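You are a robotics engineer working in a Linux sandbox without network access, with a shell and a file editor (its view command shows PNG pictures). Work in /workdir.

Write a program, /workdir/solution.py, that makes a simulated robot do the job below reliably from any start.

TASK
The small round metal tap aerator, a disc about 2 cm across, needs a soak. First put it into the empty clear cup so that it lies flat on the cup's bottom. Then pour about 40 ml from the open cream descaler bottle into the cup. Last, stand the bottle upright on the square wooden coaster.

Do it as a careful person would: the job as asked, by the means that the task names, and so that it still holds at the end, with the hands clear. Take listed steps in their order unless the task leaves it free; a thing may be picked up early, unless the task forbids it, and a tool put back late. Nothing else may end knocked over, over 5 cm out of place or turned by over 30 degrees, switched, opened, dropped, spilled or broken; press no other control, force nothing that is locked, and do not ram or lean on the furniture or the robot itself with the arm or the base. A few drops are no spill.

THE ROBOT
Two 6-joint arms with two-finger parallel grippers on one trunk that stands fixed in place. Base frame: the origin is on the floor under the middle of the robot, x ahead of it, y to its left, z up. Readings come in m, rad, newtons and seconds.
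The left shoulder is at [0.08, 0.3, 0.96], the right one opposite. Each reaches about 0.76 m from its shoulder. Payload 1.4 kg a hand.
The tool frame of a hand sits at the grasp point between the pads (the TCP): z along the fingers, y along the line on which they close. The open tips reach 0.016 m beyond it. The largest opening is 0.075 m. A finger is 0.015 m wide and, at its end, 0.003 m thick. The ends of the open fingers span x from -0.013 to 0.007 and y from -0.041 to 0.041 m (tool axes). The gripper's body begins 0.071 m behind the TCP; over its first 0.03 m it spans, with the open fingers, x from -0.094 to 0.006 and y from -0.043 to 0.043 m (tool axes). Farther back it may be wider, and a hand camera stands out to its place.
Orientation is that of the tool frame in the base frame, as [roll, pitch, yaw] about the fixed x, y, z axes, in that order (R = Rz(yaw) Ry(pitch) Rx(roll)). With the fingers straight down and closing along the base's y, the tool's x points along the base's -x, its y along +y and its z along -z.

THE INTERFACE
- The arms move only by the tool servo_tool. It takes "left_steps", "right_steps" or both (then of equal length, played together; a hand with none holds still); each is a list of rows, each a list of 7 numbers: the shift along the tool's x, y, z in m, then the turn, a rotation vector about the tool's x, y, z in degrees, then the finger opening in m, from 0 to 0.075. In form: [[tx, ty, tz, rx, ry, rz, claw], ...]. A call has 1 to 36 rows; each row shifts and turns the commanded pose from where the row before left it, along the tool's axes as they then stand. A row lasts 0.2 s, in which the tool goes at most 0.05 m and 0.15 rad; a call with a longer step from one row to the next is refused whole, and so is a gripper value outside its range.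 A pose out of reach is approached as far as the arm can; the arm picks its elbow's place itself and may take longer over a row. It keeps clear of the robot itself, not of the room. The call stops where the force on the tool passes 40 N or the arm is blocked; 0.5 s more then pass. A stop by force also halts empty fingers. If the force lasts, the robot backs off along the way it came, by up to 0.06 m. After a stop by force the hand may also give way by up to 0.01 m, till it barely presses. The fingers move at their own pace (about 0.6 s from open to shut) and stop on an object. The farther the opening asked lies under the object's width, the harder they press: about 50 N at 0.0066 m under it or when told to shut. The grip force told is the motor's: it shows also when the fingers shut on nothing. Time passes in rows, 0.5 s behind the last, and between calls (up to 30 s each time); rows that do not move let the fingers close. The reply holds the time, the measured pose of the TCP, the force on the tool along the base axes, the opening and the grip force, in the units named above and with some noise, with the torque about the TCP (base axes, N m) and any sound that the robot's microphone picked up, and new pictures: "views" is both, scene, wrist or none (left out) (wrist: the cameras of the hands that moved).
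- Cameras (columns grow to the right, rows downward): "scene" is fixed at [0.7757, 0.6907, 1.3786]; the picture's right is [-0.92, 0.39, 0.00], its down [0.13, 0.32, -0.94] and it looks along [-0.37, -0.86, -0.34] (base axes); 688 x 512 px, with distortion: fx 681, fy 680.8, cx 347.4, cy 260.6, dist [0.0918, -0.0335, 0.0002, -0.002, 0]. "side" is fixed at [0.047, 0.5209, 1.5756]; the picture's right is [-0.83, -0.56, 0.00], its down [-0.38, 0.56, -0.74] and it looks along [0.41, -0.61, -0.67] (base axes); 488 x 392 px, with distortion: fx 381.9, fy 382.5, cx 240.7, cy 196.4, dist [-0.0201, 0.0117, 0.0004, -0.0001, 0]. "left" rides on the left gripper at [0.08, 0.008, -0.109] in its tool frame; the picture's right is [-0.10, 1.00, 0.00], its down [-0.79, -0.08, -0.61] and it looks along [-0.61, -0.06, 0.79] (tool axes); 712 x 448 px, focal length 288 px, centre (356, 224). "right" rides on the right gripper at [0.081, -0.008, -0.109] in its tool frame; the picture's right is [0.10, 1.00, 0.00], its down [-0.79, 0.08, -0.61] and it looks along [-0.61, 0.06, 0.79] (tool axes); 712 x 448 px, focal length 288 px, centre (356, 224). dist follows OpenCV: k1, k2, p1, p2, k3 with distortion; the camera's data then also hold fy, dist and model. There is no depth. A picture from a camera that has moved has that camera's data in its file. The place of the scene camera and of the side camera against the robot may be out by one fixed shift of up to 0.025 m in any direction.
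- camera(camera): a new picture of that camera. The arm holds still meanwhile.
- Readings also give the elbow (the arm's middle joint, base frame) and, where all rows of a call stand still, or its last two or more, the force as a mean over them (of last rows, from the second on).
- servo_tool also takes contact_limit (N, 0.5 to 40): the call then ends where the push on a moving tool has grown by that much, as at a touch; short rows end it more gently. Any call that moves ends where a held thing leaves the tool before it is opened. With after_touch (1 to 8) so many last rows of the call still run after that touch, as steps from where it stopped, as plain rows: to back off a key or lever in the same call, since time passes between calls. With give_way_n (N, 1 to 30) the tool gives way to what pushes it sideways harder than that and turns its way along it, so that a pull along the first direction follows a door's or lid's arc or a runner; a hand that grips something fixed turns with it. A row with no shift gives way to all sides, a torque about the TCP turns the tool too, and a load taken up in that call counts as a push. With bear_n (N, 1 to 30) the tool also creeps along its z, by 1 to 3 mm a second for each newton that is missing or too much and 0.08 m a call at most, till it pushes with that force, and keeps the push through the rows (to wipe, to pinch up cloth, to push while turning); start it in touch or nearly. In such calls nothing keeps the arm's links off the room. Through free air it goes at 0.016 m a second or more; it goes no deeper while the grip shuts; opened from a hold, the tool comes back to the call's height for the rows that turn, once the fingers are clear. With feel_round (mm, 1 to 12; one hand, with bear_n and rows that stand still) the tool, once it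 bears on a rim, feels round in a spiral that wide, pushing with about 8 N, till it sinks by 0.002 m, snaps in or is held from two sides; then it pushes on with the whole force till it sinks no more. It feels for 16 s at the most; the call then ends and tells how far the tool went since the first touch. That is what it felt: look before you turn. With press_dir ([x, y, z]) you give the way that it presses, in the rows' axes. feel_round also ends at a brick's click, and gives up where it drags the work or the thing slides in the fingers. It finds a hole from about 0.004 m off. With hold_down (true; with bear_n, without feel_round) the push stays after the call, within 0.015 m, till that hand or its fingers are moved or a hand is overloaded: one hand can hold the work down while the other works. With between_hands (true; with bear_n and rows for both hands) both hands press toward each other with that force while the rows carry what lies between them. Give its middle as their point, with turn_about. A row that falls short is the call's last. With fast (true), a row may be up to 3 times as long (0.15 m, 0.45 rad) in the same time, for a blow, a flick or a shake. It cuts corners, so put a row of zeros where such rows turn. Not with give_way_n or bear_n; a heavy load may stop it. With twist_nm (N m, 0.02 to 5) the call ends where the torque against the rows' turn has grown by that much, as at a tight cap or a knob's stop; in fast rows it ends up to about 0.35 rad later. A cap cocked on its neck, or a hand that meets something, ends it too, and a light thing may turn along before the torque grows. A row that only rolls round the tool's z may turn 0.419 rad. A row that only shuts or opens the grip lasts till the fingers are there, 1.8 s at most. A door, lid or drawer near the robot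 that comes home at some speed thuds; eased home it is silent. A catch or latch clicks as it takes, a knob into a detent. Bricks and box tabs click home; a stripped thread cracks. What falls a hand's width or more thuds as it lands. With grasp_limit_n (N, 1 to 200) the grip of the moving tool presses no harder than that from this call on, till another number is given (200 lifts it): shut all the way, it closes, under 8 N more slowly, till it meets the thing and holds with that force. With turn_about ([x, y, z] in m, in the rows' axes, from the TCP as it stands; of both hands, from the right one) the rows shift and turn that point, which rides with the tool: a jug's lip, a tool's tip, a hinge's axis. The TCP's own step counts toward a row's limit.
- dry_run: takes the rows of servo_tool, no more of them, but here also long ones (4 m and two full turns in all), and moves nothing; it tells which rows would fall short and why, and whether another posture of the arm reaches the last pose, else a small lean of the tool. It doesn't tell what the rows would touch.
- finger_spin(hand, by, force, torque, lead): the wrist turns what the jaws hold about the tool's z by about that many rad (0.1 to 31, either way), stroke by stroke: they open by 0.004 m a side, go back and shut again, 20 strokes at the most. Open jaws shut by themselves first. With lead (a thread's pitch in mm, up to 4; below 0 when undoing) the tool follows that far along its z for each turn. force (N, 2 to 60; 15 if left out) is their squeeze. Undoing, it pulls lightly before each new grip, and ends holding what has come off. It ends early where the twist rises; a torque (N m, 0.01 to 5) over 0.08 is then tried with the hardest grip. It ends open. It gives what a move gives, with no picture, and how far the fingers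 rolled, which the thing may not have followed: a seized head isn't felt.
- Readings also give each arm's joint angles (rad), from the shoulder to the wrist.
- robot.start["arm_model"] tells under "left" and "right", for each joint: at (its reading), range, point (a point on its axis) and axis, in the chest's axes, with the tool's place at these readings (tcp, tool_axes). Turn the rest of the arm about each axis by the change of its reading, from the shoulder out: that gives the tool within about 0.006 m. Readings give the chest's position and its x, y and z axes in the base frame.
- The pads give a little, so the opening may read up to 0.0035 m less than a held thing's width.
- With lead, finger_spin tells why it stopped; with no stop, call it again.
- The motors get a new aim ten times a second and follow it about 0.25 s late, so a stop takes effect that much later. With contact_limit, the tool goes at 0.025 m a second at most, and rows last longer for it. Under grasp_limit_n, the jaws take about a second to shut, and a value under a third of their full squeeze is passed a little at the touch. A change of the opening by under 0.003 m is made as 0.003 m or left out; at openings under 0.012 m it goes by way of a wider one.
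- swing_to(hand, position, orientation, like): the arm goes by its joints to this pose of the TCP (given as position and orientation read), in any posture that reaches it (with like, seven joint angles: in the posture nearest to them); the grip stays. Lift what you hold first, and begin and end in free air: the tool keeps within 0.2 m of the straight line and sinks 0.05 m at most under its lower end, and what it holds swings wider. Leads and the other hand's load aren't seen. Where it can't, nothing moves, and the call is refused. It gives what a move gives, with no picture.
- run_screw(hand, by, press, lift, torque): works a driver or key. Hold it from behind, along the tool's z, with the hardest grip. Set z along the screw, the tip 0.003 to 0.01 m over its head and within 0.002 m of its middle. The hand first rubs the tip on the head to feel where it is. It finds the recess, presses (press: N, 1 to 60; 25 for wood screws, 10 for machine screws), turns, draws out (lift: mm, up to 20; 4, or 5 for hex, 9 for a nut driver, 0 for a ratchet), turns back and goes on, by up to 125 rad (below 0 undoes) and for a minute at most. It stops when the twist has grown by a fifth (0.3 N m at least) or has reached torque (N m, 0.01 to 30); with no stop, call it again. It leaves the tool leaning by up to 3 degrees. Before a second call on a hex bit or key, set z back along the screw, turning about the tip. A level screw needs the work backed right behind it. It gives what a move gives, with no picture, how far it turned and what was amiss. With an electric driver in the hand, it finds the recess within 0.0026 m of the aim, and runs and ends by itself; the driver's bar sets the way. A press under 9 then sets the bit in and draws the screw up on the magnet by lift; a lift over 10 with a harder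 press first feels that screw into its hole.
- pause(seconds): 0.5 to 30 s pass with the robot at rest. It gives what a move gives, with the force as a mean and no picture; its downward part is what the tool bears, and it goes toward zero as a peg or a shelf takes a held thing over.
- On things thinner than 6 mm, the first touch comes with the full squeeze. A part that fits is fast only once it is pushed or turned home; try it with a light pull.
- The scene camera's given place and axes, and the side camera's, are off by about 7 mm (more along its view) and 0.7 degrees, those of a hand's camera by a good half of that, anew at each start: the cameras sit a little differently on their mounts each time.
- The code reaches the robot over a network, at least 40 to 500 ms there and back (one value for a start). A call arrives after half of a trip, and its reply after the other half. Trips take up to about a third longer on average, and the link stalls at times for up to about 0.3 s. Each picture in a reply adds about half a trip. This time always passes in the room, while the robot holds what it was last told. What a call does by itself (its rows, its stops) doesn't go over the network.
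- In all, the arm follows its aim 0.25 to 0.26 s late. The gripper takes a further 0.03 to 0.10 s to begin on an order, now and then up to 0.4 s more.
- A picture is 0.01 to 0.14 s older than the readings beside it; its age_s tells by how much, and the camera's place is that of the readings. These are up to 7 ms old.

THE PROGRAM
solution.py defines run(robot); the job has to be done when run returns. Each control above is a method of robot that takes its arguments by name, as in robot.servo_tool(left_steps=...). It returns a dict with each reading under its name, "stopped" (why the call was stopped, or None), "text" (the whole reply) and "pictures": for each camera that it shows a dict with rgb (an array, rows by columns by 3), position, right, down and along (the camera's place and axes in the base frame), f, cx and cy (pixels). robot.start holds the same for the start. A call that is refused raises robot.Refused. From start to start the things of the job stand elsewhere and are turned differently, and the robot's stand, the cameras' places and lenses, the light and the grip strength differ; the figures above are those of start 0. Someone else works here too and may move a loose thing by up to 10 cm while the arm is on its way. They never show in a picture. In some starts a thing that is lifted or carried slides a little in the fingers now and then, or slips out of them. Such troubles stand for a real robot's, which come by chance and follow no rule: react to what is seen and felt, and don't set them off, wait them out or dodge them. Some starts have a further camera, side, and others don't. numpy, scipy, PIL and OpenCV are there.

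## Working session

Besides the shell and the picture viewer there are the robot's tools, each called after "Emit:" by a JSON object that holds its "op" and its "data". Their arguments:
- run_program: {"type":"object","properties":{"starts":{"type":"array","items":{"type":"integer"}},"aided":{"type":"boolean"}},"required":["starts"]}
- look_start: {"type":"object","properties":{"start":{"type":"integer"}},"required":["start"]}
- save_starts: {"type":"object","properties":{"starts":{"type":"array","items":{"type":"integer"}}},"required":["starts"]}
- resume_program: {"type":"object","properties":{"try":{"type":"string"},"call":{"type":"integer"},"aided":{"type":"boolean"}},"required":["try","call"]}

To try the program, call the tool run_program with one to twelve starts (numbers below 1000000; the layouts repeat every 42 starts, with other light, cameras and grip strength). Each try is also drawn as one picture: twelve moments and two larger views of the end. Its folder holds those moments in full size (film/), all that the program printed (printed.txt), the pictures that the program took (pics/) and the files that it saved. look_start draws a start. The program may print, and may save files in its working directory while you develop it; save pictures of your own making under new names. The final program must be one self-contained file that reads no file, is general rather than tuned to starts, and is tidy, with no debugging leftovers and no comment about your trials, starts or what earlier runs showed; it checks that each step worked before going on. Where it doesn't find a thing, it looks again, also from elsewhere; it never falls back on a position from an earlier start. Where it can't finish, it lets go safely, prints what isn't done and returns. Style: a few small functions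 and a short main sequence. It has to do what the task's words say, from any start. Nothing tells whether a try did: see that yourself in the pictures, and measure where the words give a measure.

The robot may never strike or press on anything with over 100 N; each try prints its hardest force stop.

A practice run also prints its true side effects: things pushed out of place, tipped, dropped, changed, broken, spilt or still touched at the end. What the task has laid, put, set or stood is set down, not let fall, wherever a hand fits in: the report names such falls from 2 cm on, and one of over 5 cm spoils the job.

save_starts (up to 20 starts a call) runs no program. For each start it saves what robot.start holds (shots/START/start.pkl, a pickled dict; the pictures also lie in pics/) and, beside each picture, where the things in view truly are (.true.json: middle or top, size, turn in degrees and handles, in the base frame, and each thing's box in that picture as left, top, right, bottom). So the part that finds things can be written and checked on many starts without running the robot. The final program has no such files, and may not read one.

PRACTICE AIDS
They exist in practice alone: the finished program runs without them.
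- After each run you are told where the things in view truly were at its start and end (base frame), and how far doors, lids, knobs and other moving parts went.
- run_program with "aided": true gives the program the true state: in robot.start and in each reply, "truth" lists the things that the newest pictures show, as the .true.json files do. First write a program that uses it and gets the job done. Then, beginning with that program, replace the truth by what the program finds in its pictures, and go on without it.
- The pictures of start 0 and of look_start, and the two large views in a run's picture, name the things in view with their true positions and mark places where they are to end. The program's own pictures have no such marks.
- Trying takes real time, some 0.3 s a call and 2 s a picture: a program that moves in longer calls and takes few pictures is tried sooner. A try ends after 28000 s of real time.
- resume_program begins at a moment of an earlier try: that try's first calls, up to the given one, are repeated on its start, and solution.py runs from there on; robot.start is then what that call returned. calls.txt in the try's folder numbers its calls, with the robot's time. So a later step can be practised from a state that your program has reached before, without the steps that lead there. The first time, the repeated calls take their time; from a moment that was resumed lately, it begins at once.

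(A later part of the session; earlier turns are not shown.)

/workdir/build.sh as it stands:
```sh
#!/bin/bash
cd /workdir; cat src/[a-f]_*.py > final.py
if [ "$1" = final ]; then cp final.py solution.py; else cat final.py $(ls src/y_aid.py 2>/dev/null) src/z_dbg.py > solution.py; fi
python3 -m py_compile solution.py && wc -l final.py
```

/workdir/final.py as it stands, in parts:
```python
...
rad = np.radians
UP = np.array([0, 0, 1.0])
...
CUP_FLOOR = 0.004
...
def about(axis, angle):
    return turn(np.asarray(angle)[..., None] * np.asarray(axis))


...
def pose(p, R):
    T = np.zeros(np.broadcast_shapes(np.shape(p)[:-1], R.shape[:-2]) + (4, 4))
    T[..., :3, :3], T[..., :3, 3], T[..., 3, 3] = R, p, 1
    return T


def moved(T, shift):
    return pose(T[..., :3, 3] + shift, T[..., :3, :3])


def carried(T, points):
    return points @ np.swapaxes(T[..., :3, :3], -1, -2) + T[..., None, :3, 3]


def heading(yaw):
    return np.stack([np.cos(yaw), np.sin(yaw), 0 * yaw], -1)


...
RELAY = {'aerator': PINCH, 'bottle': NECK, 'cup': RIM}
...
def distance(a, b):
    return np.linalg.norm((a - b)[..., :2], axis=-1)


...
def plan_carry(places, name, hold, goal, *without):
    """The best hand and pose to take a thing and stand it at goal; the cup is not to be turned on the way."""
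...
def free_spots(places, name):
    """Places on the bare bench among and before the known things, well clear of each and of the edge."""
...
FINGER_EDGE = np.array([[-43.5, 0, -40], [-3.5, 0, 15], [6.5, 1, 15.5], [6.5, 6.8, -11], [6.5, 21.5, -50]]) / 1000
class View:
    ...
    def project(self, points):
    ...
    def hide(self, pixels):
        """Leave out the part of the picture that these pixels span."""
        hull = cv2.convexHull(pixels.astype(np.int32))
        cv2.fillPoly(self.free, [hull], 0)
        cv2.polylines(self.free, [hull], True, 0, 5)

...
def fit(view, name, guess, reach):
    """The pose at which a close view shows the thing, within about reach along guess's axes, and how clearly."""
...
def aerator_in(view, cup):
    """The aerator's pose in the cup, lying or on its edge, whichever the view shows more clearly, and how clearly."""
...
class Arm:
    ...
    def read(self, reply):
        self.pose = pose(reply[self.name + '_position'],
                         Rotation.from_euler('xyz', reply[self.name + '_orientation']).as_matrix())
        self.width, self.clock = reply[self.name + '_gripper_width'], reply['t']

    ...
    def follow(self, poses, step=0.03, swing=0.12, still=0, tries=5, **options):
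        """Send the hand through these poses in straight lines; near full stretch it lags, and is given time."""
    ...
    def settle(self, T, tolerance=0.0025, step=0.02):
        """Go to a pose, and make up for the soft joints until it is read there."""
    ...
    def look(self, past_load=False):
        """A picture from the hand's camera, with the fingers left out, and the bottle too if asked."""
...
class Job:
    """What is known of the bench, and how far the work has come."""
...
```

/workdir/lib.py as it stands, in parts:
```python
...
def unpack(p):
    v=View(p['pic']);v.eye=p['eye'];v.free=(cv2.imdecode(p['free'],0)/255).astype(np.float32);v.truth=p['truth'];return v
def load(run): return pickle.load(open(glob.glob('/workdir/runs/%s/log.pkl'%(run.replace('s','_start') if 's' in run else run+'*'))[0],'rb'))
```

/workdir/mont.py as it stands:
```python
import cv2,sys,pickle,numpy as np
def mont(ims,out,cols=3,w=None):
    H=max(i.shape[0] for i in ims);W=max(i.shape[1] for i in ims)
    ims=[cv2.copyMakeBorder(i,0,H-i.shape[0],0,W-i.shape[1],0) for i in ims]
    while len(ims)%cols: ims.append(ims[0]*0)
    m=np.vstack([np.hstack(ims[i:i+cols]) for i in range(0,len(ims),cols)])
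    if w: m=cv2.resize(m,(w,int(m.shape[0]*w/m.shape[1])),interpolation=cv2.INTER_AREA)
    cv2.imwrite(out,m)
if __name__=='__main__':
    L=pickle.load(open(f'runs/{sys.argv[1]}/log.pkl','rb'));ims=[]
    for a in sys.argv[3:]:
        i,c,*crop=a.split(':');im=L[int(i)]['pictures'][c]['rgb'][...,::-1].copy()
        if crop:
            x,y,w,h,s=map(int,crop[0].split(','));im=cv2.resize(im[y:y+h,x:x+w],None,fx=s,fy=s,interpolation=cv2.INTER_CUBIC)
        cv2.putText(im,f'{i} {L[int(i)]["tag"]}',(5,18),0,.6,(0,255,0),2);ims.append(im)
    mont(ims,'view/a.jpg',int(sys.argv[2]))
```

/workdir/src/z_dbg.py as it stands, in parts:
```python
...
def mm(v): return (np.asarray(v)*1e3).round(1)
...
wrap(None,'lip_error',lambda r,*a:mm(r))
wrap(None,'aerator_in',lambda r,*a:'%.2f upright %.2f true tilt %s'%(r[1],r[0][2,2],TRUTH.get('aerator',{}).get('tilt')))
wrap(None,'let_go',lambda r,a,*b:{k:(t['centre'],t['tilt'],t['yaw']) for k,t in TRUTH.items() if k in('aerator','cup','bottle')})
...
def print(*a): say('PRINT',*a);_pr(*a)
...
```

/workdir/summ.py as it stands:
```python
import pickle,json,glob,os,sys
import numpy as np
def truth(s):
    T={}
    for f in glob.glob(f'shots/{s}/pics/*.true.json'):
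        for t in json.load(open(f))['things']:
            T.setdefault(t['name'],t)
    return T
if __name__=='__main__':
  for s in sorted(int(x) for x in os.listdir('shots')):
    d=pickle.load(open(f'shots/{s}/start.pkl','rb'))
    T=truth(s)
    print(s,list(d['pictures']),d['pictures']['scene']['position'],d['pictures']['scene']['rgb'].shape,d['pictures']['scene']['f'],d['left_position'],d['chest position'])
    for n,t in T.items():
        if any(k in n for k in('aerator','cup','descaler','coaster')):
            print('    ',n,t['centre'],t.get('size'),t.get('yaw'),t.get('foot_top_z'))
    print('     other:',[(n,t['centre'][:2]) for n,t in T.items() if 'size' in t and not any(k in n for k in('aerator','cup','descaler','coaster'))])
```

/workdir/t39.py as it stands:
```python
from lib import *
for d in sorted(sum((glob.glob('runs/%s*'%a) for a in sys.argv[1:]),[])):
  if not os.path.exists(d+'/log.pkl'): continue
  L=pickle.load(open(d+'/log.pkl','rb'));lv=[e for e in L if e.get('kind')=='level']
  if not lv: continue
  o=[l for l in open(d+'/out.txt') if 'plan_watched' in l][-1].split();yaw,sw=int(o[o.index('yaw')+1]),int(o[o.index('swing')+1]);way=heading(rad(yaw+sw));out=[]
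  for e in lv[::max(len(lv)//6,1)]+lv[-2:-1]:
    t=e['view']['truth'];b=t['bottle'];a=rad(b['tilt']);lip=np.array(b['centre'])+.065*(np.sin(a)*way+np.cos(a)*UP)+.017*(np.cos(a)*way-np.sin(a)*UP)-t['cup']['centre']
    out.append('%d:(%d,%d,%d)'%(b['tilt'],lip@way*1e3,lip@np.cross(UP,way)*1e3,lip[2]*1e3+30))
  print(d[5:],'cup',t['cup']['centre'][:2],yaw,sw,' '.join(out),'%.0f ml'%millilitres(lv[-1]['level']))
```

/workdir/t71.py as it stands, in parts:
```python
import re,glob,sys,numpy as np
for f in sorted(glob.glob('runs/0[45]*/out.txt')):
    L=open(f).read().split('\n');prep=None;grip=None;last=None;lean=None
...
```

Emit:
{"op": "resume_program", "data": {"try": "051_start52", "call": 88, "aided": true}}

```text
start 52: the program ran to its end; ended at 238 s after 32 calls; force stops 0; side effects: dose cup was pushed out of place; dose cup is still touched; picture: runs/053_start52/film.png
truly, at the start (base frame, m): tap aerator middle [0.542, 0.067, 0.906], turned 163.0 degrees; dosing cup middle [0.603, -0.024, 0.93], turned 119.0 degrees; descaler bottle middle [0.738, 0.03, 0.965], turned 163.0 degrees; split wooden coaster middle [0.681, -0.152, 0.906], turned 86.0 degrees; paint pad middle [0.58, 0.226, 0.927], turned -90.0 degrees; touch-up paint tray middle [0.58, 0.46, 0.91], turned -90.0 degrees; pressure sprayer middle [0.68, -0.395, 1.006], turned -90.0 degrees; right tool drawer middle [0.686, -0.23, 0.761], slid to 0.0 (shut 0.0, open 0.336); left tool drawer middle [0.686, 0.43, 0.761], slid to 0.0 (shut 0.0, open 0.336); sprayer vent key middle [0.726, -0.394, 1.056], slid to -0.0 (shut 0.0, open 0.003); glue gun switch middle [0.772, 0.362, 0.935], turned to -0.0 degrees (shut 0.0, open 40.0); trimmer battery middle [0.63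, 0.6, 0.932], turned -90.0 degrees; sprayer thumb trigger middle [0.68, -0.456, 1.105], slid to -0.0 (shut 0.0, open 0.003); sprayer pump handle middle [0.68, -0.394, 1.141], slid to -0.0 (shut 0.0, open 0.09); glue gun middle [0.819, 0.35, 0.915], turned -90.0 degrees; soap bar middle [0.269, -0.686, 0.973], turned 179.0 degrees
truly, at the end (base frame, m): tap aerator middle [0.568, -0.132, 0.98], turned 70.0 degrees; dosing cup middle [0.554, -0.128, 0.995], turned 120.0 degrees; descaler bottle middle [0.738, 0.03, 0.965], turned 163.0 degrees; split wooden coaster middle [0.681, -0.152, 0.906], turned 86.0 degrees; pressure sprayer middle [0.68, -0.395, 1.006], turned -90.0 degrees; right tool drawer middle [0.686, -0.23, 0.761], slid to 0.0 (shut 0.0, open 0.336); sprayer pump handle middle [0.68, -0.394, 1.141], slid to -0.0 (shut 0.0, open 0.09); sprayer vent key middle [0.726, -0.394, 1.056], slid to -0.0 (shut 0.0, open 0.003); descaler cap middle [0.85, -0.03, 0.91], turned 0.0 degrees; sprayer thumb trigger middle [0.68, -0.456, 1.105], slid to -0.0 (shut 0.0, open 0.003); paint pad middle [0.58, 0.226, 0.927], turned -90.0 degrees; touch-up paint tray middle [0.58, 0.46, 0.91], turned -90.0 degrees; pipe coupling middle [0.984, -0.174, 1.01], turned -90.0 degrees; rechargeable battery middle [0.95, 0.03, 0.925], turned 0.0 degrees
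truly, parts that move: right tool drawer slides from 0 (shut) to 336 (open) mm: 0 at the start, 0 to 0 on the way, 0 at the end; left tool drawer slides from 0 (shut) to 336 (open) mm: 0 at the start, 0 to 0 on the way, 0 at the end; sprayer vent key slides from 0 (shut) to 3 (open) mm: -0 at the start, -0 to -0 on the way, -0 at the end; glue gun switch turns from 0 (shut) to 40 (open) degrees: -0 at the start, -0 to -0 on the way, -0 at the end; sprayer thumb trigger slides from 0 (shut) to 3 (open) mm: -0 at the start, -0 to -0 on the way, -0 at the end; sprayer pump handle slides from 0 (shut) to 90 (open) mm: -0 at the start, -0 to -0 on the way, -0 at the end; shampoo bottle flip lid turns from 0 (shut) to 150 (open) degrees: -0 at the start, -0 to -0 on the way, -0 at the end; lantern switch turns from 0 (shut) to 40 (open) degrees: 0 at the start, 0 to 0 on the way, 0 at the end
held at call 16 {'name': 'tap aerator', 'centre': [0.568, -0.121, 0.981], 'size': [0.022, 0.021, 0.012], 'yaw': 108.0, 'tilt': 91, 'foot_top_z': [0.966, 0.996]}
shake [-0.3  0.9 -0. ] 0.03 7 0 [0. 0. 0.] -> [ 12.   2. -16.] 91 108.0 cup [0.556, -0.129, 0.993] 1 120.0 None
shake [ 0.9  0.3 -0. ] 0.03 7 0 [0. 0. 0.] -> [ 12.   2. -16.] 91 107.0 cup [0.555, -0.127, 0.993] 1 120.0 None
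shake [-0.3  0.9 -0. ] 0.05 7 0 [0. 0. 0.] -> [ 12.   2. -16.] 91 107.0 cup [0.557, -0.127, 0.993] 1 120.0 None
shake [ 0.9  0.3 -0. ] 0.05 7 0 [0. 0. 0.] -> [ 13.   3. -16.] 91 102.0 cup [0.556, -0.126, 0.996] 1 120.0 None
shake [-0.3  0.9 -0. ] 0.07 7 0 [0. 0. 0.] -> [ 12.   5. -16.] 92 100.0 cup [0.556, -0.13, 0.99] 2 120.0 None
shake [ 0.9  0.3 -0. ] 0.07 7 0 [0. 0. 0.] -> [ 13.   4. -16.] 91 103.0 cup [0.559, -0.127, 0.997] 1 120.0 None
shake [-0.3  0.9 -0. ] 0.1 7 0 [0. 0. 0.] -> [  9.   1. -16.] 91 38.0 cup [0.556, -0.13, 0.983] 3 120.0 None
shake [ 0.9  0.3 -0. ] 0.1 7 0 [0. 0. 0.] -> [ 14.  -4. -15.] 90 70.0 cup [0.554, -0.128, 0.995] 0 120.0 None
```

```bash
cd /workdir; tail -22 runs/053_start52/calls.txt | head -8; cat > src/y_aid.py <<'E'

def report(robot, arm, what):
    a, c = TRUTH['aerator'], TRUTH['cup']
    print(what, '->', mm(np.subtract(a['centre'], c['centre'])), a['tilt'], a['yaw'], 'cup', c['tilt'], c['yaw'])
    return abs(a['tilt'] - 90) > 60 and c['tilt'] < 10


def run(robot):
    robot.start['pictures'] = {'scene': None}
    job = Job(robot)
    arm = job.arms[-1]; arm.opening = 0; arm.bias[2] = 0.006
    T0 = moved(arm.pose, 0.05 * UP); arm.follow([T0]); arm.look()
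    ahead = np.cross(T0[:3, 1], UP); yaw = np.arctan2(ahead[1], ahead[0])
    def tilted(way, by): return pose(T0[:3, 3], about(np.cross(UP, heading(yaw + rad(way))), rad(by)) @ T0[:3, :3])
    for way in (180, 0, 90, 270):
        for by in (20, 28, 36, 44, 55, 0):
            arm.follow([tilted(way, by)])
            if report(robot, arm, (way, by)): return
E
./build.sh
```

```text
99 206.6 s servo_tool
100 209.5 s servo_tool
101 211.3 s servo_tool
102 212.2 s servo_tool
103 213.3 s servo_tool
104 213.6 s camera
105 216.2 s servo_tool
106 216.5 s camera
1283 final.py
```

Emit:
{"op": "resume_program", "data": {"try": "053_start52", "call": 104, "aided": true}}

```text
start 52: the program ran to its end; ended at 250 s after 21 calls; force stops 0; side effects: dose cup was pushed out of place; dose cup is still touched; picture: runs/054_start52/film.png
truly, at the start (base frame, m): tap aerator middle [0.542, 0.067, 0.906], turned 163.0 degrees; dosing cup middle [0.603, -0.024, 0.93], turned 119.0 degrees; descaler bottle middle [0.738, 0.03, 0.965], turned 163.0 degrees; split wooden coaster middle [0.681, -0.152, 0.906], turned 86.0 degrees; paint pad middle [0.58, 0.226, 0.927], turned -90.0 degrees; touch-up paint tray middle [0.58, 0.46, 0.91], turned -90.0 degrees; pressure sprayer middle [0.68, -0.395, 1.006], turned -90.0 degrees; right tool drawer middle [0.686, -0.23, 0.761], slid to 0.0 (shut 0.0, open 0.336); left tool drawer middle [0.686, 0.43, 0.761], slid to 0.0 (shut 0.0, open 0.336); sprayer vent key middle [0.726, -0.394, 1.056], slid to -0.0 (shut 0.0, open 0.003); glue gun switch middle [0.772, 0.362, 0.935], turned to -0.0 degrees (shut 0.0, open 40.0); trimmer battery middle [0.63, 0.6, 0.932], turned -90.0 degrees; sprayer thumb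 trigger middle [0.68, -0.456, 1.105], slid to -0.0 (shut 0.0, open 0.003); sprayer pump handle middle [0.68, -0.394, 1.141], slid to -0.0 (shut 0.0, open 0.09); glue gun middle [0.819, 0.35, 0.915], turned -90.0 degrees; soap bar middle [0.269, -0.686, 0.973], turned 179.0 degrees
truly, at the end (base frame, m): tap aerator middle [0.451, -0.162, 1.013], turned 89.0 degrees; dosing cup middle [0.445, -0.163, 1.033], turned 119.0 degrees; descaler bottle middle [0.738, 0.03, 0.965], turned 163.0 degrees; split wooden coaster middle [0.681, -0.152, 0.906], turned 86.0 degrees; pressure sprayer middle [0.68, -0.395, 1.006], turned -90.0 degrees; sprayer pump handle middle [0.68, -0.394, 1.141], slid to -0.0 (shut 0.0, open 0.09); sprayer vent key middle [0.726, -0.394, 1.056], slid to -0.0 (shut 0.0, open 0.003); paint pad middle [0.58, 0.226, 0.927], turned -90.0 degrees; sprayer thumb trigger middle [0.68, -0.456, 1.105], slid to -0.0 (shut 0.0, open 0.003); touch-up paint tray middle [0.58, 0.46, 0.91], turned -90.0 degrees; right tool drawer middle [0.686, -0.23, 0.761], slid to 0.0 (shut 0.0, open 0.336)
truly, parts that move: right tool drawer slides from 0 (shut) to 336 (open) mm: 0 at the start, 0 to 0 on the way, 0 at the end; left tool drawer slides from 0 (shut) to 336 (open) mm: 0 at the start, 0 to 0 on the way, 0 at the end; sprayer vent key slides from 0 (shut) to 3 (open) mm: -0 at the start, -0 to -0 on the way, -0 at the end; glue gun switch turns from 0 (shut) to 40 (open) degrees: -0 at the start, -0 to -0 on the way, -0 at the end; sprayer thumb trigger slides from 0 (shut) to 3 (open) mm: -0 at the start, -0 to -0 on the way, -0 at the end; sprayer pump handle slides from 0 (shut) to 90 (open) mm: -0 at the start, -0 to -0 on the way, -0 at the end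; shampoo bottle flip lid turns from 0 (shut) to 150 (open) degrees: -0 at the start, -0 to -0 on the way, -0 at the end; lantern switch turns from 0 (shut) to 40 (open) degrees: 0 at the start, 0 to 0 on the way, 0 at the end
(180, 20) -> [ -7.  -4. -19.] 73 125.0 cup 17 119.0
(180, 28) -> [ -5.  -3. -20.] 65 129.0 cup 25 119.0
(180, 36) -> [ -2.  -2. -21.] 57 134.0 cup 33 118.0
(180, 44) -> [  0.  -2. -21.] 49 137.0 cup 41 117.0
(180, 55) -> [  4.   0. -21.] 37 141.0 cup 53 116.0
(180, 0) -> [-13.  -6. -15.] 91 112.0 cup 1 120.0
(0, 20) -> [  0.  -2. -16.] 99 106.0 cup 9 120.0
(0, 28) -> [  8.   2. -19.] 108 93.0 cup 18 119.0
(0, 36) -> [  7.   2. -19.] 113 90.0 cup 23 119.0
<run_path>.Setback: the right hand was held up: out of reach
```

```bash
cd /workdir; rm src/y_aid.py; cat > t74.py <<'E'
from lib import *
from multiprocessing import Pool
import re
def one(d):
    try: L=pickle.load(open(d+'/log.pkl','rb'))
    except Exception: return
    out=open(d+'/out.txt').read()
    res=[]
    for m in re.finditer(r'take .*aerator grip \[(.*?)\]\n(?:.*\n){1,4}?.*fit#(\d+) cup.*\n.*settle.*\n.*fit#(\d+) cup.*\n(.*settle.*\n.*settle.*err \[(.*?)\].*)\n',out):
        g=np.array(m[1].split(),float)/1e3;e=L[int(m[3])];v=unpack(e['view']);side=1 if 'left' in m[4] else -1;T=e['arms'][side]
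        a,c=v.truth['aerator'],v.truth['cup'];true=np.subtract(a['centre'],c['centre'])+[0,0,.03]
        guess=pose((T@np.r_[g,1])[:3],np.eye(3));v.free[:]=1
        w=.0205;finger=np.vstack([FINGER_EDGE,[[0.0065,0.025,-0.07],[-0.09,0,-0.06]]])+[0,w/2,0]
        for k in(finger,finger*[1,-1,1]): v.hide(v.project(carried(T,k)))
        F,cl=fit(v,'aerator',guess,0.008)
        y=np.arctan2(T[1,2],T[0,2]);R=about(UP,-y)
        p1=guess[:3,3]+.006*UP-e['T'][:3,3];p2=(F@[0,0,.006,1])[:3]-e['T'][:3,3]
        mid=(e['T']@[0,0,.04,1])[:3]-.04*UP-e['T'][:3,3]
        res.append((d[5:],R@(true-p1+mid)*1e3,R@(true-p2+mid)*1e3,cl,R@np.array(m[5].split(),float),a['tilt'],np.degrees(np.arccos(-T[2,2]))))
    return res
R=[r for x in Pool(4).map(one,sorted(glob.glob('runs/04[58]_*')+glob.glob('runs/051_*'))) if x for r in x]
for r in R: print(r[0],r[1].round(),r[2].round(),'%.1f'%r[3],'settle',r[4].round(),'true tilt',r[5],'hand %.0f'%r[6])
for k in(1,2,4): A=np.array([r[k] for r in R]);print(A.mean(0).round(1),A.std(0).round(1))
E
python3 t74.py | sed -E 's/ +/ /g'
```

```text
045_start0 [ 3. -0. -2.] [ 2. -1. -0.] 2.7 settle [-0. -0. 0.] true tilt 2 hand 33
045_start12 [ 6. -1. -0.] [ 4. -1. -1.] 3.3 settle [ 1. 0. -4.] true tilt 4 hand 32
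045_start19 [6. 1. 0.] [ 6. -0. -0.] 2.7 settle [-1. -0. 2.] true tilt 6 hand 32
045_start2 [ 1. 3. -1.] [ 2. 4. -2.] 3.3 settle [ 1. -1. 0.] true tilt 5 hand 33
045_start20 [ 2. 3. -0.] [ 4. 3. -4.] 2.2 settle [-0. 0. 1.] true tilt 9 hand 32
045_start21 [ 5. 1. -1.] [ 5. 0. -1.] 2.8 settle [-0. 0. -0.] true tilt 3 hand 33
045_start24 [ 3. -3. 1.] [ 2. -2. 0.] 2.8 settle [ 0. 0. -1.] true tilt 0 hand 33
045_start25 [ 5. -1. -1.] [ 6. -2. -1.] 2.7 settle [ 1. 0. -3.] true tilt 1 hand 30
045_start28 [-1. 1. 1.] [-3. 0. 1.] 3.0 settle [ 1. -0. -1.] true tilt 1 hand 32
045_start6 [-3. -0. 4.] [-2. 0. 3.] 2.9 settle [ 2. -1. -0.] true tilt 1 hand 32
045_start8 [ 6. -1. -3.] [ 5. -1. -3.] 2.9 settle [ 0. 0. -4.] true tilt 1 hand 33
048_start1 [ 3. -0. -1.] [ 4. 1. -1.] 2.6 settle [0. 1. 2.] true tilt 2 hand 30
048_start13 [ 4. -0. -2.] [ 2. 0. -2.] 2.7 settle [ 1. -0. -2.] true tilt 1 hand 22
048_start14 [ 7. -2. -4.] [ 9. -1. -4.] 3.1 settle [-1. -0. -2.] true tilt 4 hand 32
048_start15 [-1. -2. 2.] [-0. -1. 2.] 2.4 settle [-0. 1. 2.] true tilt 1 hand 32
048_start16 [ 4. -0. -1.] [ 4. 0. -1.] 2.5 settle [-1. -0. -8.] true tilt 2 hand 31
048_start17 [ 7. -1. -4.] [ 8. -0. -4.] 2.4 settle [1. 0. 2.] true tilt 1 hand 32
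048_start22 [-5. -1. 3.] [-4. -2. 2.] 2.8 settle [0. 1. 0.] true tilt 4 hand 28
048_start4 [-1. 2. 2.] [-2. 2. 2.] 3.1 settle [ 2. -1. -0.] true tilt 8 hand 32
048_start5 [ 5. 1. -3.] [ 5. 1. -4.] 2.7 settle [1. 1. 2.] true tilt 1 hand 30
051_start23 [ 5. -1. -1.] [ 6. -2. -2.] 2.5 settle [-0. -0. 2.] true tilt 3 hand 32
051_start26 [ 4. -2. -1.] [ 2. -0. -2.] 3.3 settle [ 2. 0. -1.] true tilt 5 hand 32
051_start29 [0. 2. 3.] [-1. 2. 2.] 2.5 settle [ 1. -0. 0.] true tilt 2 hand 33
051_start46 [4. 0. 0.] [ 5. 0. -1.] 2.8 settle [1. 0. 2.] true tilt 7 hand 32
051_start49 [ 7. 2. -4.] [ 5. 1. -3.] 2.7 settle [ 2. -0. -0.] true tilt 6 hand 33
051_start51 [ 4. -1. -3.] [ 3. -1. -3.] 2.9 settle [-1. -0. -2.] true tilt 1 hand 32
051_start52 [0. 1. 3.] [1. 0. 3.] 2.8 settle [ 1. -0. 1.] true tilt 9 hand 32
051_start62 [ 5. 2. -2.] [ 3. 0. -5.] 2.3 settle [-1. -1. 3.] true tilt 7 hand 32
[ 3. 0. -0.5] [3. 1.5 2.2]
[ 2.8 0.1 -1. ] [3.2 1.4 2.2]
[ 0.5 -0. -0.3] [0.8 0.5 2.4]
```

```bash
cd /workdir; cat t8.py | head -60; cat > t75.py <<'E'
from lib import *
L=load('051s23');P=dict(L[0]['places']);P['edge']=np.array([.40,0,.9]);print({k:v[:2] for k,v in P.items()})
st=(plan_insertion,plan_return,plan_pouring)
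print([round(s(P).risk,2) for s in st])
for name in RELAY:
    o=[]
    for spot in free_spots(P,name):
        plan,lay=plan_carry(P,name,RELAY[name],spot),{**P,name:spot}
        if name=='cup': lay['home']=P['cup']
        if plan.risk<1.1:
            r=[s(lay).risk for s in st];o.append((round(plan.risk**3/4+distance(spot,P[name])/3+sum(np.log1p(x**3) for x in r),2),round(plan.risk,2),spot[:2],np.round(r,2)))
    for x in sorted(o,key=lambda x:x[0])[:2]: print(name,x)
E
python3 t75.py
```

```text
import sys,time
exec(open('src/a_geo.py').read()+open('src/b_plan.py').read())
from summ import truth
KEY={'aerator':'tap aerator','cup':'dosing cup','bottle':'descaler bottle','coaster':'split wooden coaster','pad':'paint pad','sprayer':'pressure sprayer'}
def world(s):
    T=truth(s);W={k:np.r_[T[n]['centre'][:2],.9] for k,n in KEY.items() if n in T};W['cap']=W['pad']+[.27,-.24,0] if 'descaler cap' not in T else np.r_[T['descaler cap']['centre'][:2],.9];W['pad end']=W['pad']+[0,.018,0];W['pad']=W['pad']-[0,.018,0];W['edge']=np.array([([t['handles'][0][0]+.012 for k,t in T.items() if 'tool drawer' in k]+[min(p[0] for p in W.values())-.05])[0]+float(__import__('os').environ.get('DE',0)),0,.9]);return W
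def yt(T): return '%d/%d'%(np.degrees(np.arctan2(T[1,2],T[0,2])),np.degrees(np.arccos(-T[2,2])))
def prep(W,names,*stages):
    o=''
    for k in range(4):
        p=stages[0](W)
        if p.risk<.85: break
        r=plan_relay(W,names,stages)
        if r is None: break
        if r[0]=='cup': W.setdefault('home',W['cup'])
        o+=' [%.2f: %s %s %d mm %.2f]'%(p.risk,r[0],'LR'[r[2].side<0],distance(r[1],W[r[0]])*1e3,r[2].risk);W[r[0]]=r[1]
    p=stages[0](W);return p,o+' %s %s %.2f %s'%(stages[0].__name__[5:8].upper(),'LR'[p.side<0],p.risk,yt(p.take))
def play(W):
    p,o=prep(W,RELAY,plan_insertion,plan_return,plan_pouring);o+=' '+yt(p.put);W.pop('aerator')
    if cup_is_away(W):
        p,t=prep(W,['bottle'],plan_return,plan_pouring);W['cup']=return_spot(W);o+=t+' %d'%(distance(W['cup'],W['home'])*1e3)
    W.pop('home',0)
    p,t=prep(W,['bottle'],plan_pouring);o+=t
    g=grip_on(pose(W.pop('bottle'),np.eye(3)),p.take);q,w=plan_watched_pour(W,p.side,g);o+=' pour %.2f span %.3f'%(q.risk,posture(q.poses,p.side)[1].max())
    o+=' watch %.2f %.2f'%(w.risk,np.linalg.norm((w.put@[.08,0,-.109,1])[:2]-W['cup'][:2]))
    o+=' coa %.2f'%plan_setting(W,p.side,'bottle',g,W['coaster']+.012*UP,'coaster').risk
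    return o
if __name__=='__main__':
  for s in (map(int,sys.argv[1:]) if sys.argv[1:] else range(32)):
    t0=time.time();print('%2d'%s+play(world(s)),'%.0fs'%(time.time()-t0),flush=True)
{'cap': array([0.755, 0.11 ]), 'cup': array([0.525, 0.06 ]), 'bottle': array([ 0.695, -0.125]), 'coaster': array([ 0.555, -0.115]), 'pad': array([0.48 , 0.252]), 'pad end': array([0.48 , 0.288]), 'sprayer': array([ 0.585, -0.35 ]), 'aerator': array([0.61 , 0.045]), 'edge': array([0.4, 0. ])}
[np.float64(1.01), np.float64(0.0), np.float64(0.56)]
aerator (np.float64(0.42), np.float64(0.95), array([0.575, 0.18 ]), array([0.01, 0.  , 0.56]))
aerator (np.float64(0.42), np.float64(0.95), array([0.605, 0.15 ]), array([0.22, 0.  , 0.56]))
bottle (np.float64(0.75), np.float64(0.01), array([ 0.635, -0.03 ]), array([1.  , 0.  , 0.24]))
bottle (np.float64(0.76), np.float64(0.0), array([ 0.665, -0.03 ]), array([1.01, 0.  , 0.28]))
cup (np.float64(0.51), np.float64(0.0), array([0.485, 0.03 ]), array([0.73, 0.  , 0.56]))
cup (np.float64(0.52), np.float64(0.0), array([0.455, 0.   ]), array([0.73, 0.  , 0.56]))
```

```bash
cd /workdir; nproc; cat > t76.py <<'E'
from lib import *
from multiprocessing import Pool
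def one(d):
    try: L=pickle.load(open(d+'/log.pkl','rb'))
    except Exception: return []
    out=[]
    for i,e in enumerate(L):
        if e.get('name')=='aerator' and e['reach']==(.02,.02,.005):
            v=unpack(e['view']);cup=e['guess']@pose(-CUP_FLOOR*UP,np.eye(3));T,c=aerator_in(v,cup);F,cf=fit(v,'aerator',e['guess'],e['reach'])
            t=v.truth.get('aerator',{}).get('tilt',0)
            out.append((abs(t-90)<30,d[5:].replace('_start','s'),i,cf,c,T[2,2]>.7,np.linalg.norm(v.eye-cup[:3,3])))
    return out
R=sorted(r for x in Pool(6).map(one,sorted(glob.glob('runs/04[58]_*')+glob.glob('runs/05[01]_*'))) for r in x)
print('flat truly:',' '.join('%.1f%s'%(r[3],'' if r[5] else '!') for r in sorted(R,key=lambda r:r[3]) if not r[0]))
print([(r[1],r[2],round(r[3],2)) for r in R if not r[0] and r[3]<2])
print('edge truly (flat/best):',' '.join('%.1f/%.1f%s%s'%(r[3],r[4],'!' if r[5] else '','^' if r[6]<.19 else '') for r in R if r[0]))
E
time python3 t76.py
```

```text
2
flat truly: 1.2 1.3 1.3 2.0 2.0 2.0 2.0 2.1 2.1 2.2 2.2 2.3 2.3 2.3 2.4 2.4 2.4 2.4 2.4 2.4 2.5 2.5 2.5 2.6 2.6 2.6 2.6 2.6 2.6 2.6 2.6 2.7 2.7 2.7 2.7 2.8 2.8 2.8 2.8 2.8 2.8 2.8 2.9 2.9 3.0 3.0 3.0 3.0 3.0 3.0 3.0 3.1 3.1 3.2 3.3
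[('048s15', 36, np.float64(1.18)), ('048s15', 71, np.float64(1.34)), ('048s15', 106, np.float64(1.35))]
edge truly (flat/best): 1.3/1.7 1.0/1.4^ 1.0/1.8 1.2/1.3^ 1.1/1.7 0.8/0.8^ 1.2/1.8 1.3/1.4^ 1.2/1.9 1.1/1.2^ 1.3/1.6 1.0/1.4 1.3/1.6 1.0/1.5^ 0.7/1.0 0.8/1.5^ 0.9/0.9 1.1/1.7 0.9/1.3^ 1.0/1.0! 0.9/2.0 1.8/2.1 1.1/1.8 1.9/2.1 1.4/1.7 1.8/2.1^ 0.8/2.1 1.6/2.1 0.9/1.9 1.7/2.2 1.3/2.3 1.7/2.2 1.3/2.0 1.6/2.1 1.4/2.0 1.8/2.0 1.6/2.0 1.8/1.8!
real	0m47.368s
user	1m24.891s
sys	0m4.226s
```

```bash
cd /workdir; cat > t77.py <<'E'
import re,glob,sys
for f in sorted(glob.glob('runs/%s*/out.txt'%sys.argv[1])):
    R=re.findall(r"([\d.]+) level#\d+ [\d.]+ mm ([\d.]+) ml (\w+) .*\['([\d.]+)', '([\d.]+)'",open(f).read())
    if not R: continue
    k=next((i for i,r in enumerate(R) if float(r[1])>0),0)
    print(f[9:16],' '.join('%.1f:%.0f'%(float(r[3]),float(r[1])) for r in R[max(k-1,0):k+17]))
E
python3 t77.py 051; python3 t39.py 051
```

```text
start23 79.5:0 81.0:25 81.5:36 81.7:40 71.7:46 71.7:46 71.7:46
start26 76.8:0 78.1:7 78.5:11 78.9:22 79.3:25 79.7:27 80.1:33 80.5:28 80.6:46 70.6:46 70.6:46 70.6:46
start27 85.1:0 86.1:1 86.4:22 86.9:25 87.2:24 87.5:22 87.8:25 88.1:28 78.1:27 78.1:27 78.1:34 86.6:35 87.0:37 77.0:34 77.0:34 77.0:34 85.5:35 85.8:34
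start29 79.5:0 80.4:3 80.7:0 81.6:22 81.9:24 82.2:26 82.4:31 82.7:38 72.7:39 72.7:39 72.7:39
start31 81.0:0 82.5:22 83.0:27 83.4:31 83.8:39 73.8:43 73.8:43 73.8:43
start46 81.1:0 82.3:16 82.6:23 83.0:23 83.3:30 83.6:30 84.0:30 84.2:38 74.2:42 74.2:42 74.2:43
start49 87.2:0 88.2:18 88.5:19 88.8:27 89.1:32 89.4:34 89.7:38 79.7:46 79.7:48 79.7:48
start51 80.6:0 81.7:7 82.0:8 82.4:10 82.7:28 83.0:29 83.4:31 83.7:34 73.7:34 73.7:34 73.7:34 82.2:34 82.7:34 83.0:34 83.3:34 83.7:33 84.0:34 84.3:39
start53 84.6:0 85.6:1 85.9:4 86.2:18 86.5:20 86.7:20 87.0:25 87.3:27 87.6:29 87.9:29 88.2:32 88.3:34 78.3:44 78.3:44 78.3:44
start62 80.2:0 81.7:1 82.1:1 82.5:19 83.0:21 83.4:23 83.8:25 84.2:26 84.6:28 74.6:41 74.6:43 74.6:43
051_start23 cup [0.51, 0.086] 32 -59 61:(-6,3,108) 67:(-1,3,99) 71:(0,2,99) 74:(0,3,97) 77:(0,2,95) 80:(0,2,96) 82:(0,3,96) 74:(5,1,95) 74:(4,0,95) 74:(5,1,95) 45 ml
051_start26 cup [0.502, 0.035] 67 70 61:(-3,8,102) 69:(1,6,98) 73:(2,5,96) 77:(2,5,96) 80:(2,5,95) 81:(1,4,97) 72:(6,4,106) 72:(6,4,107) 46 ml
051_start27 cup [0.585, 0.108] -43 -59 57:(-9,14,107) 78:(-3,16,96) 74:(0,15,109) 71:(0,14,115) 53:(-13,14,127) 72:(-8,5,104) 77:(-1,5,102) 77:(-1,5,102) 42 ml
051_start29 cup [0.623, -0.082] 51 59 59:(-7,-8,108) 67:(-2,-8,97) 71:(-1,-7,93) 75:(0,-8,93) 79:(0,-7,92) 81:(-1,-9,97) 73:(3,-8,109) 73:(3,-8,109) 39 ml
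051_start31 cup [0.651, 0.05] 38 70 63:(-12,6,101) 72:(-5,3,100) 77:(-2,2,86) 81:(-3,1,95) 85:(-3,1,101) 87:(-4,0,94) 77:(1,6,121) 77:(2,6,120) 43 ml
051_start46 cup [0.464, 0.113] 83 50 62:(-16,0,109) 72:(-8,0,98) 75:(-5,0,96) 80:(-5,0,94) 84:(-7,1,94) 86:(-6,0,95) 77:(-1,0,106) 77:(-1,0,106) 43 ml
051_start49 cup [0.503, -0.058] 28 -50 55:(-30,-1,93) 64:(-28,-2,88) 68:(-26,-1,87) 73:(-27,-1,86) 78:(-25,0,87) 81:(-25,0,92) 75:(-22,0,93) 75:(-22,0,93) 48 ml
051_start51 cup [0.664, 0.097] 3 59 62:(-2,-5,104) 72:(1,-7,93) 77:(1,-7,93) 83:(1,-8,89) 85:(1,-8,88) 84:(0,-9,89) 85:(1,-9,91) 77:(7,-9,92) 49 ml
051_start53 cup [0.46, -0.024] -83 -50 57:(-15,8,108) 67:(-8,6,92) 73:(-6,6,88) 79:(-5,7,88) 83:(-6,8,90) 85:(-7,8,89) 77:(-4,7,99) 44 ml
051_start62 cup [0.652, 0.183] 26 50 63:(-1,8,114) 72:(3,6,108) 76:(4,7,98) 80:(5,6,99) 84:(5,7,98) 86:(5,6,99) 87:(4,6,100) 79:(10,5,103) 79:(10,5,103) 43 ml
```

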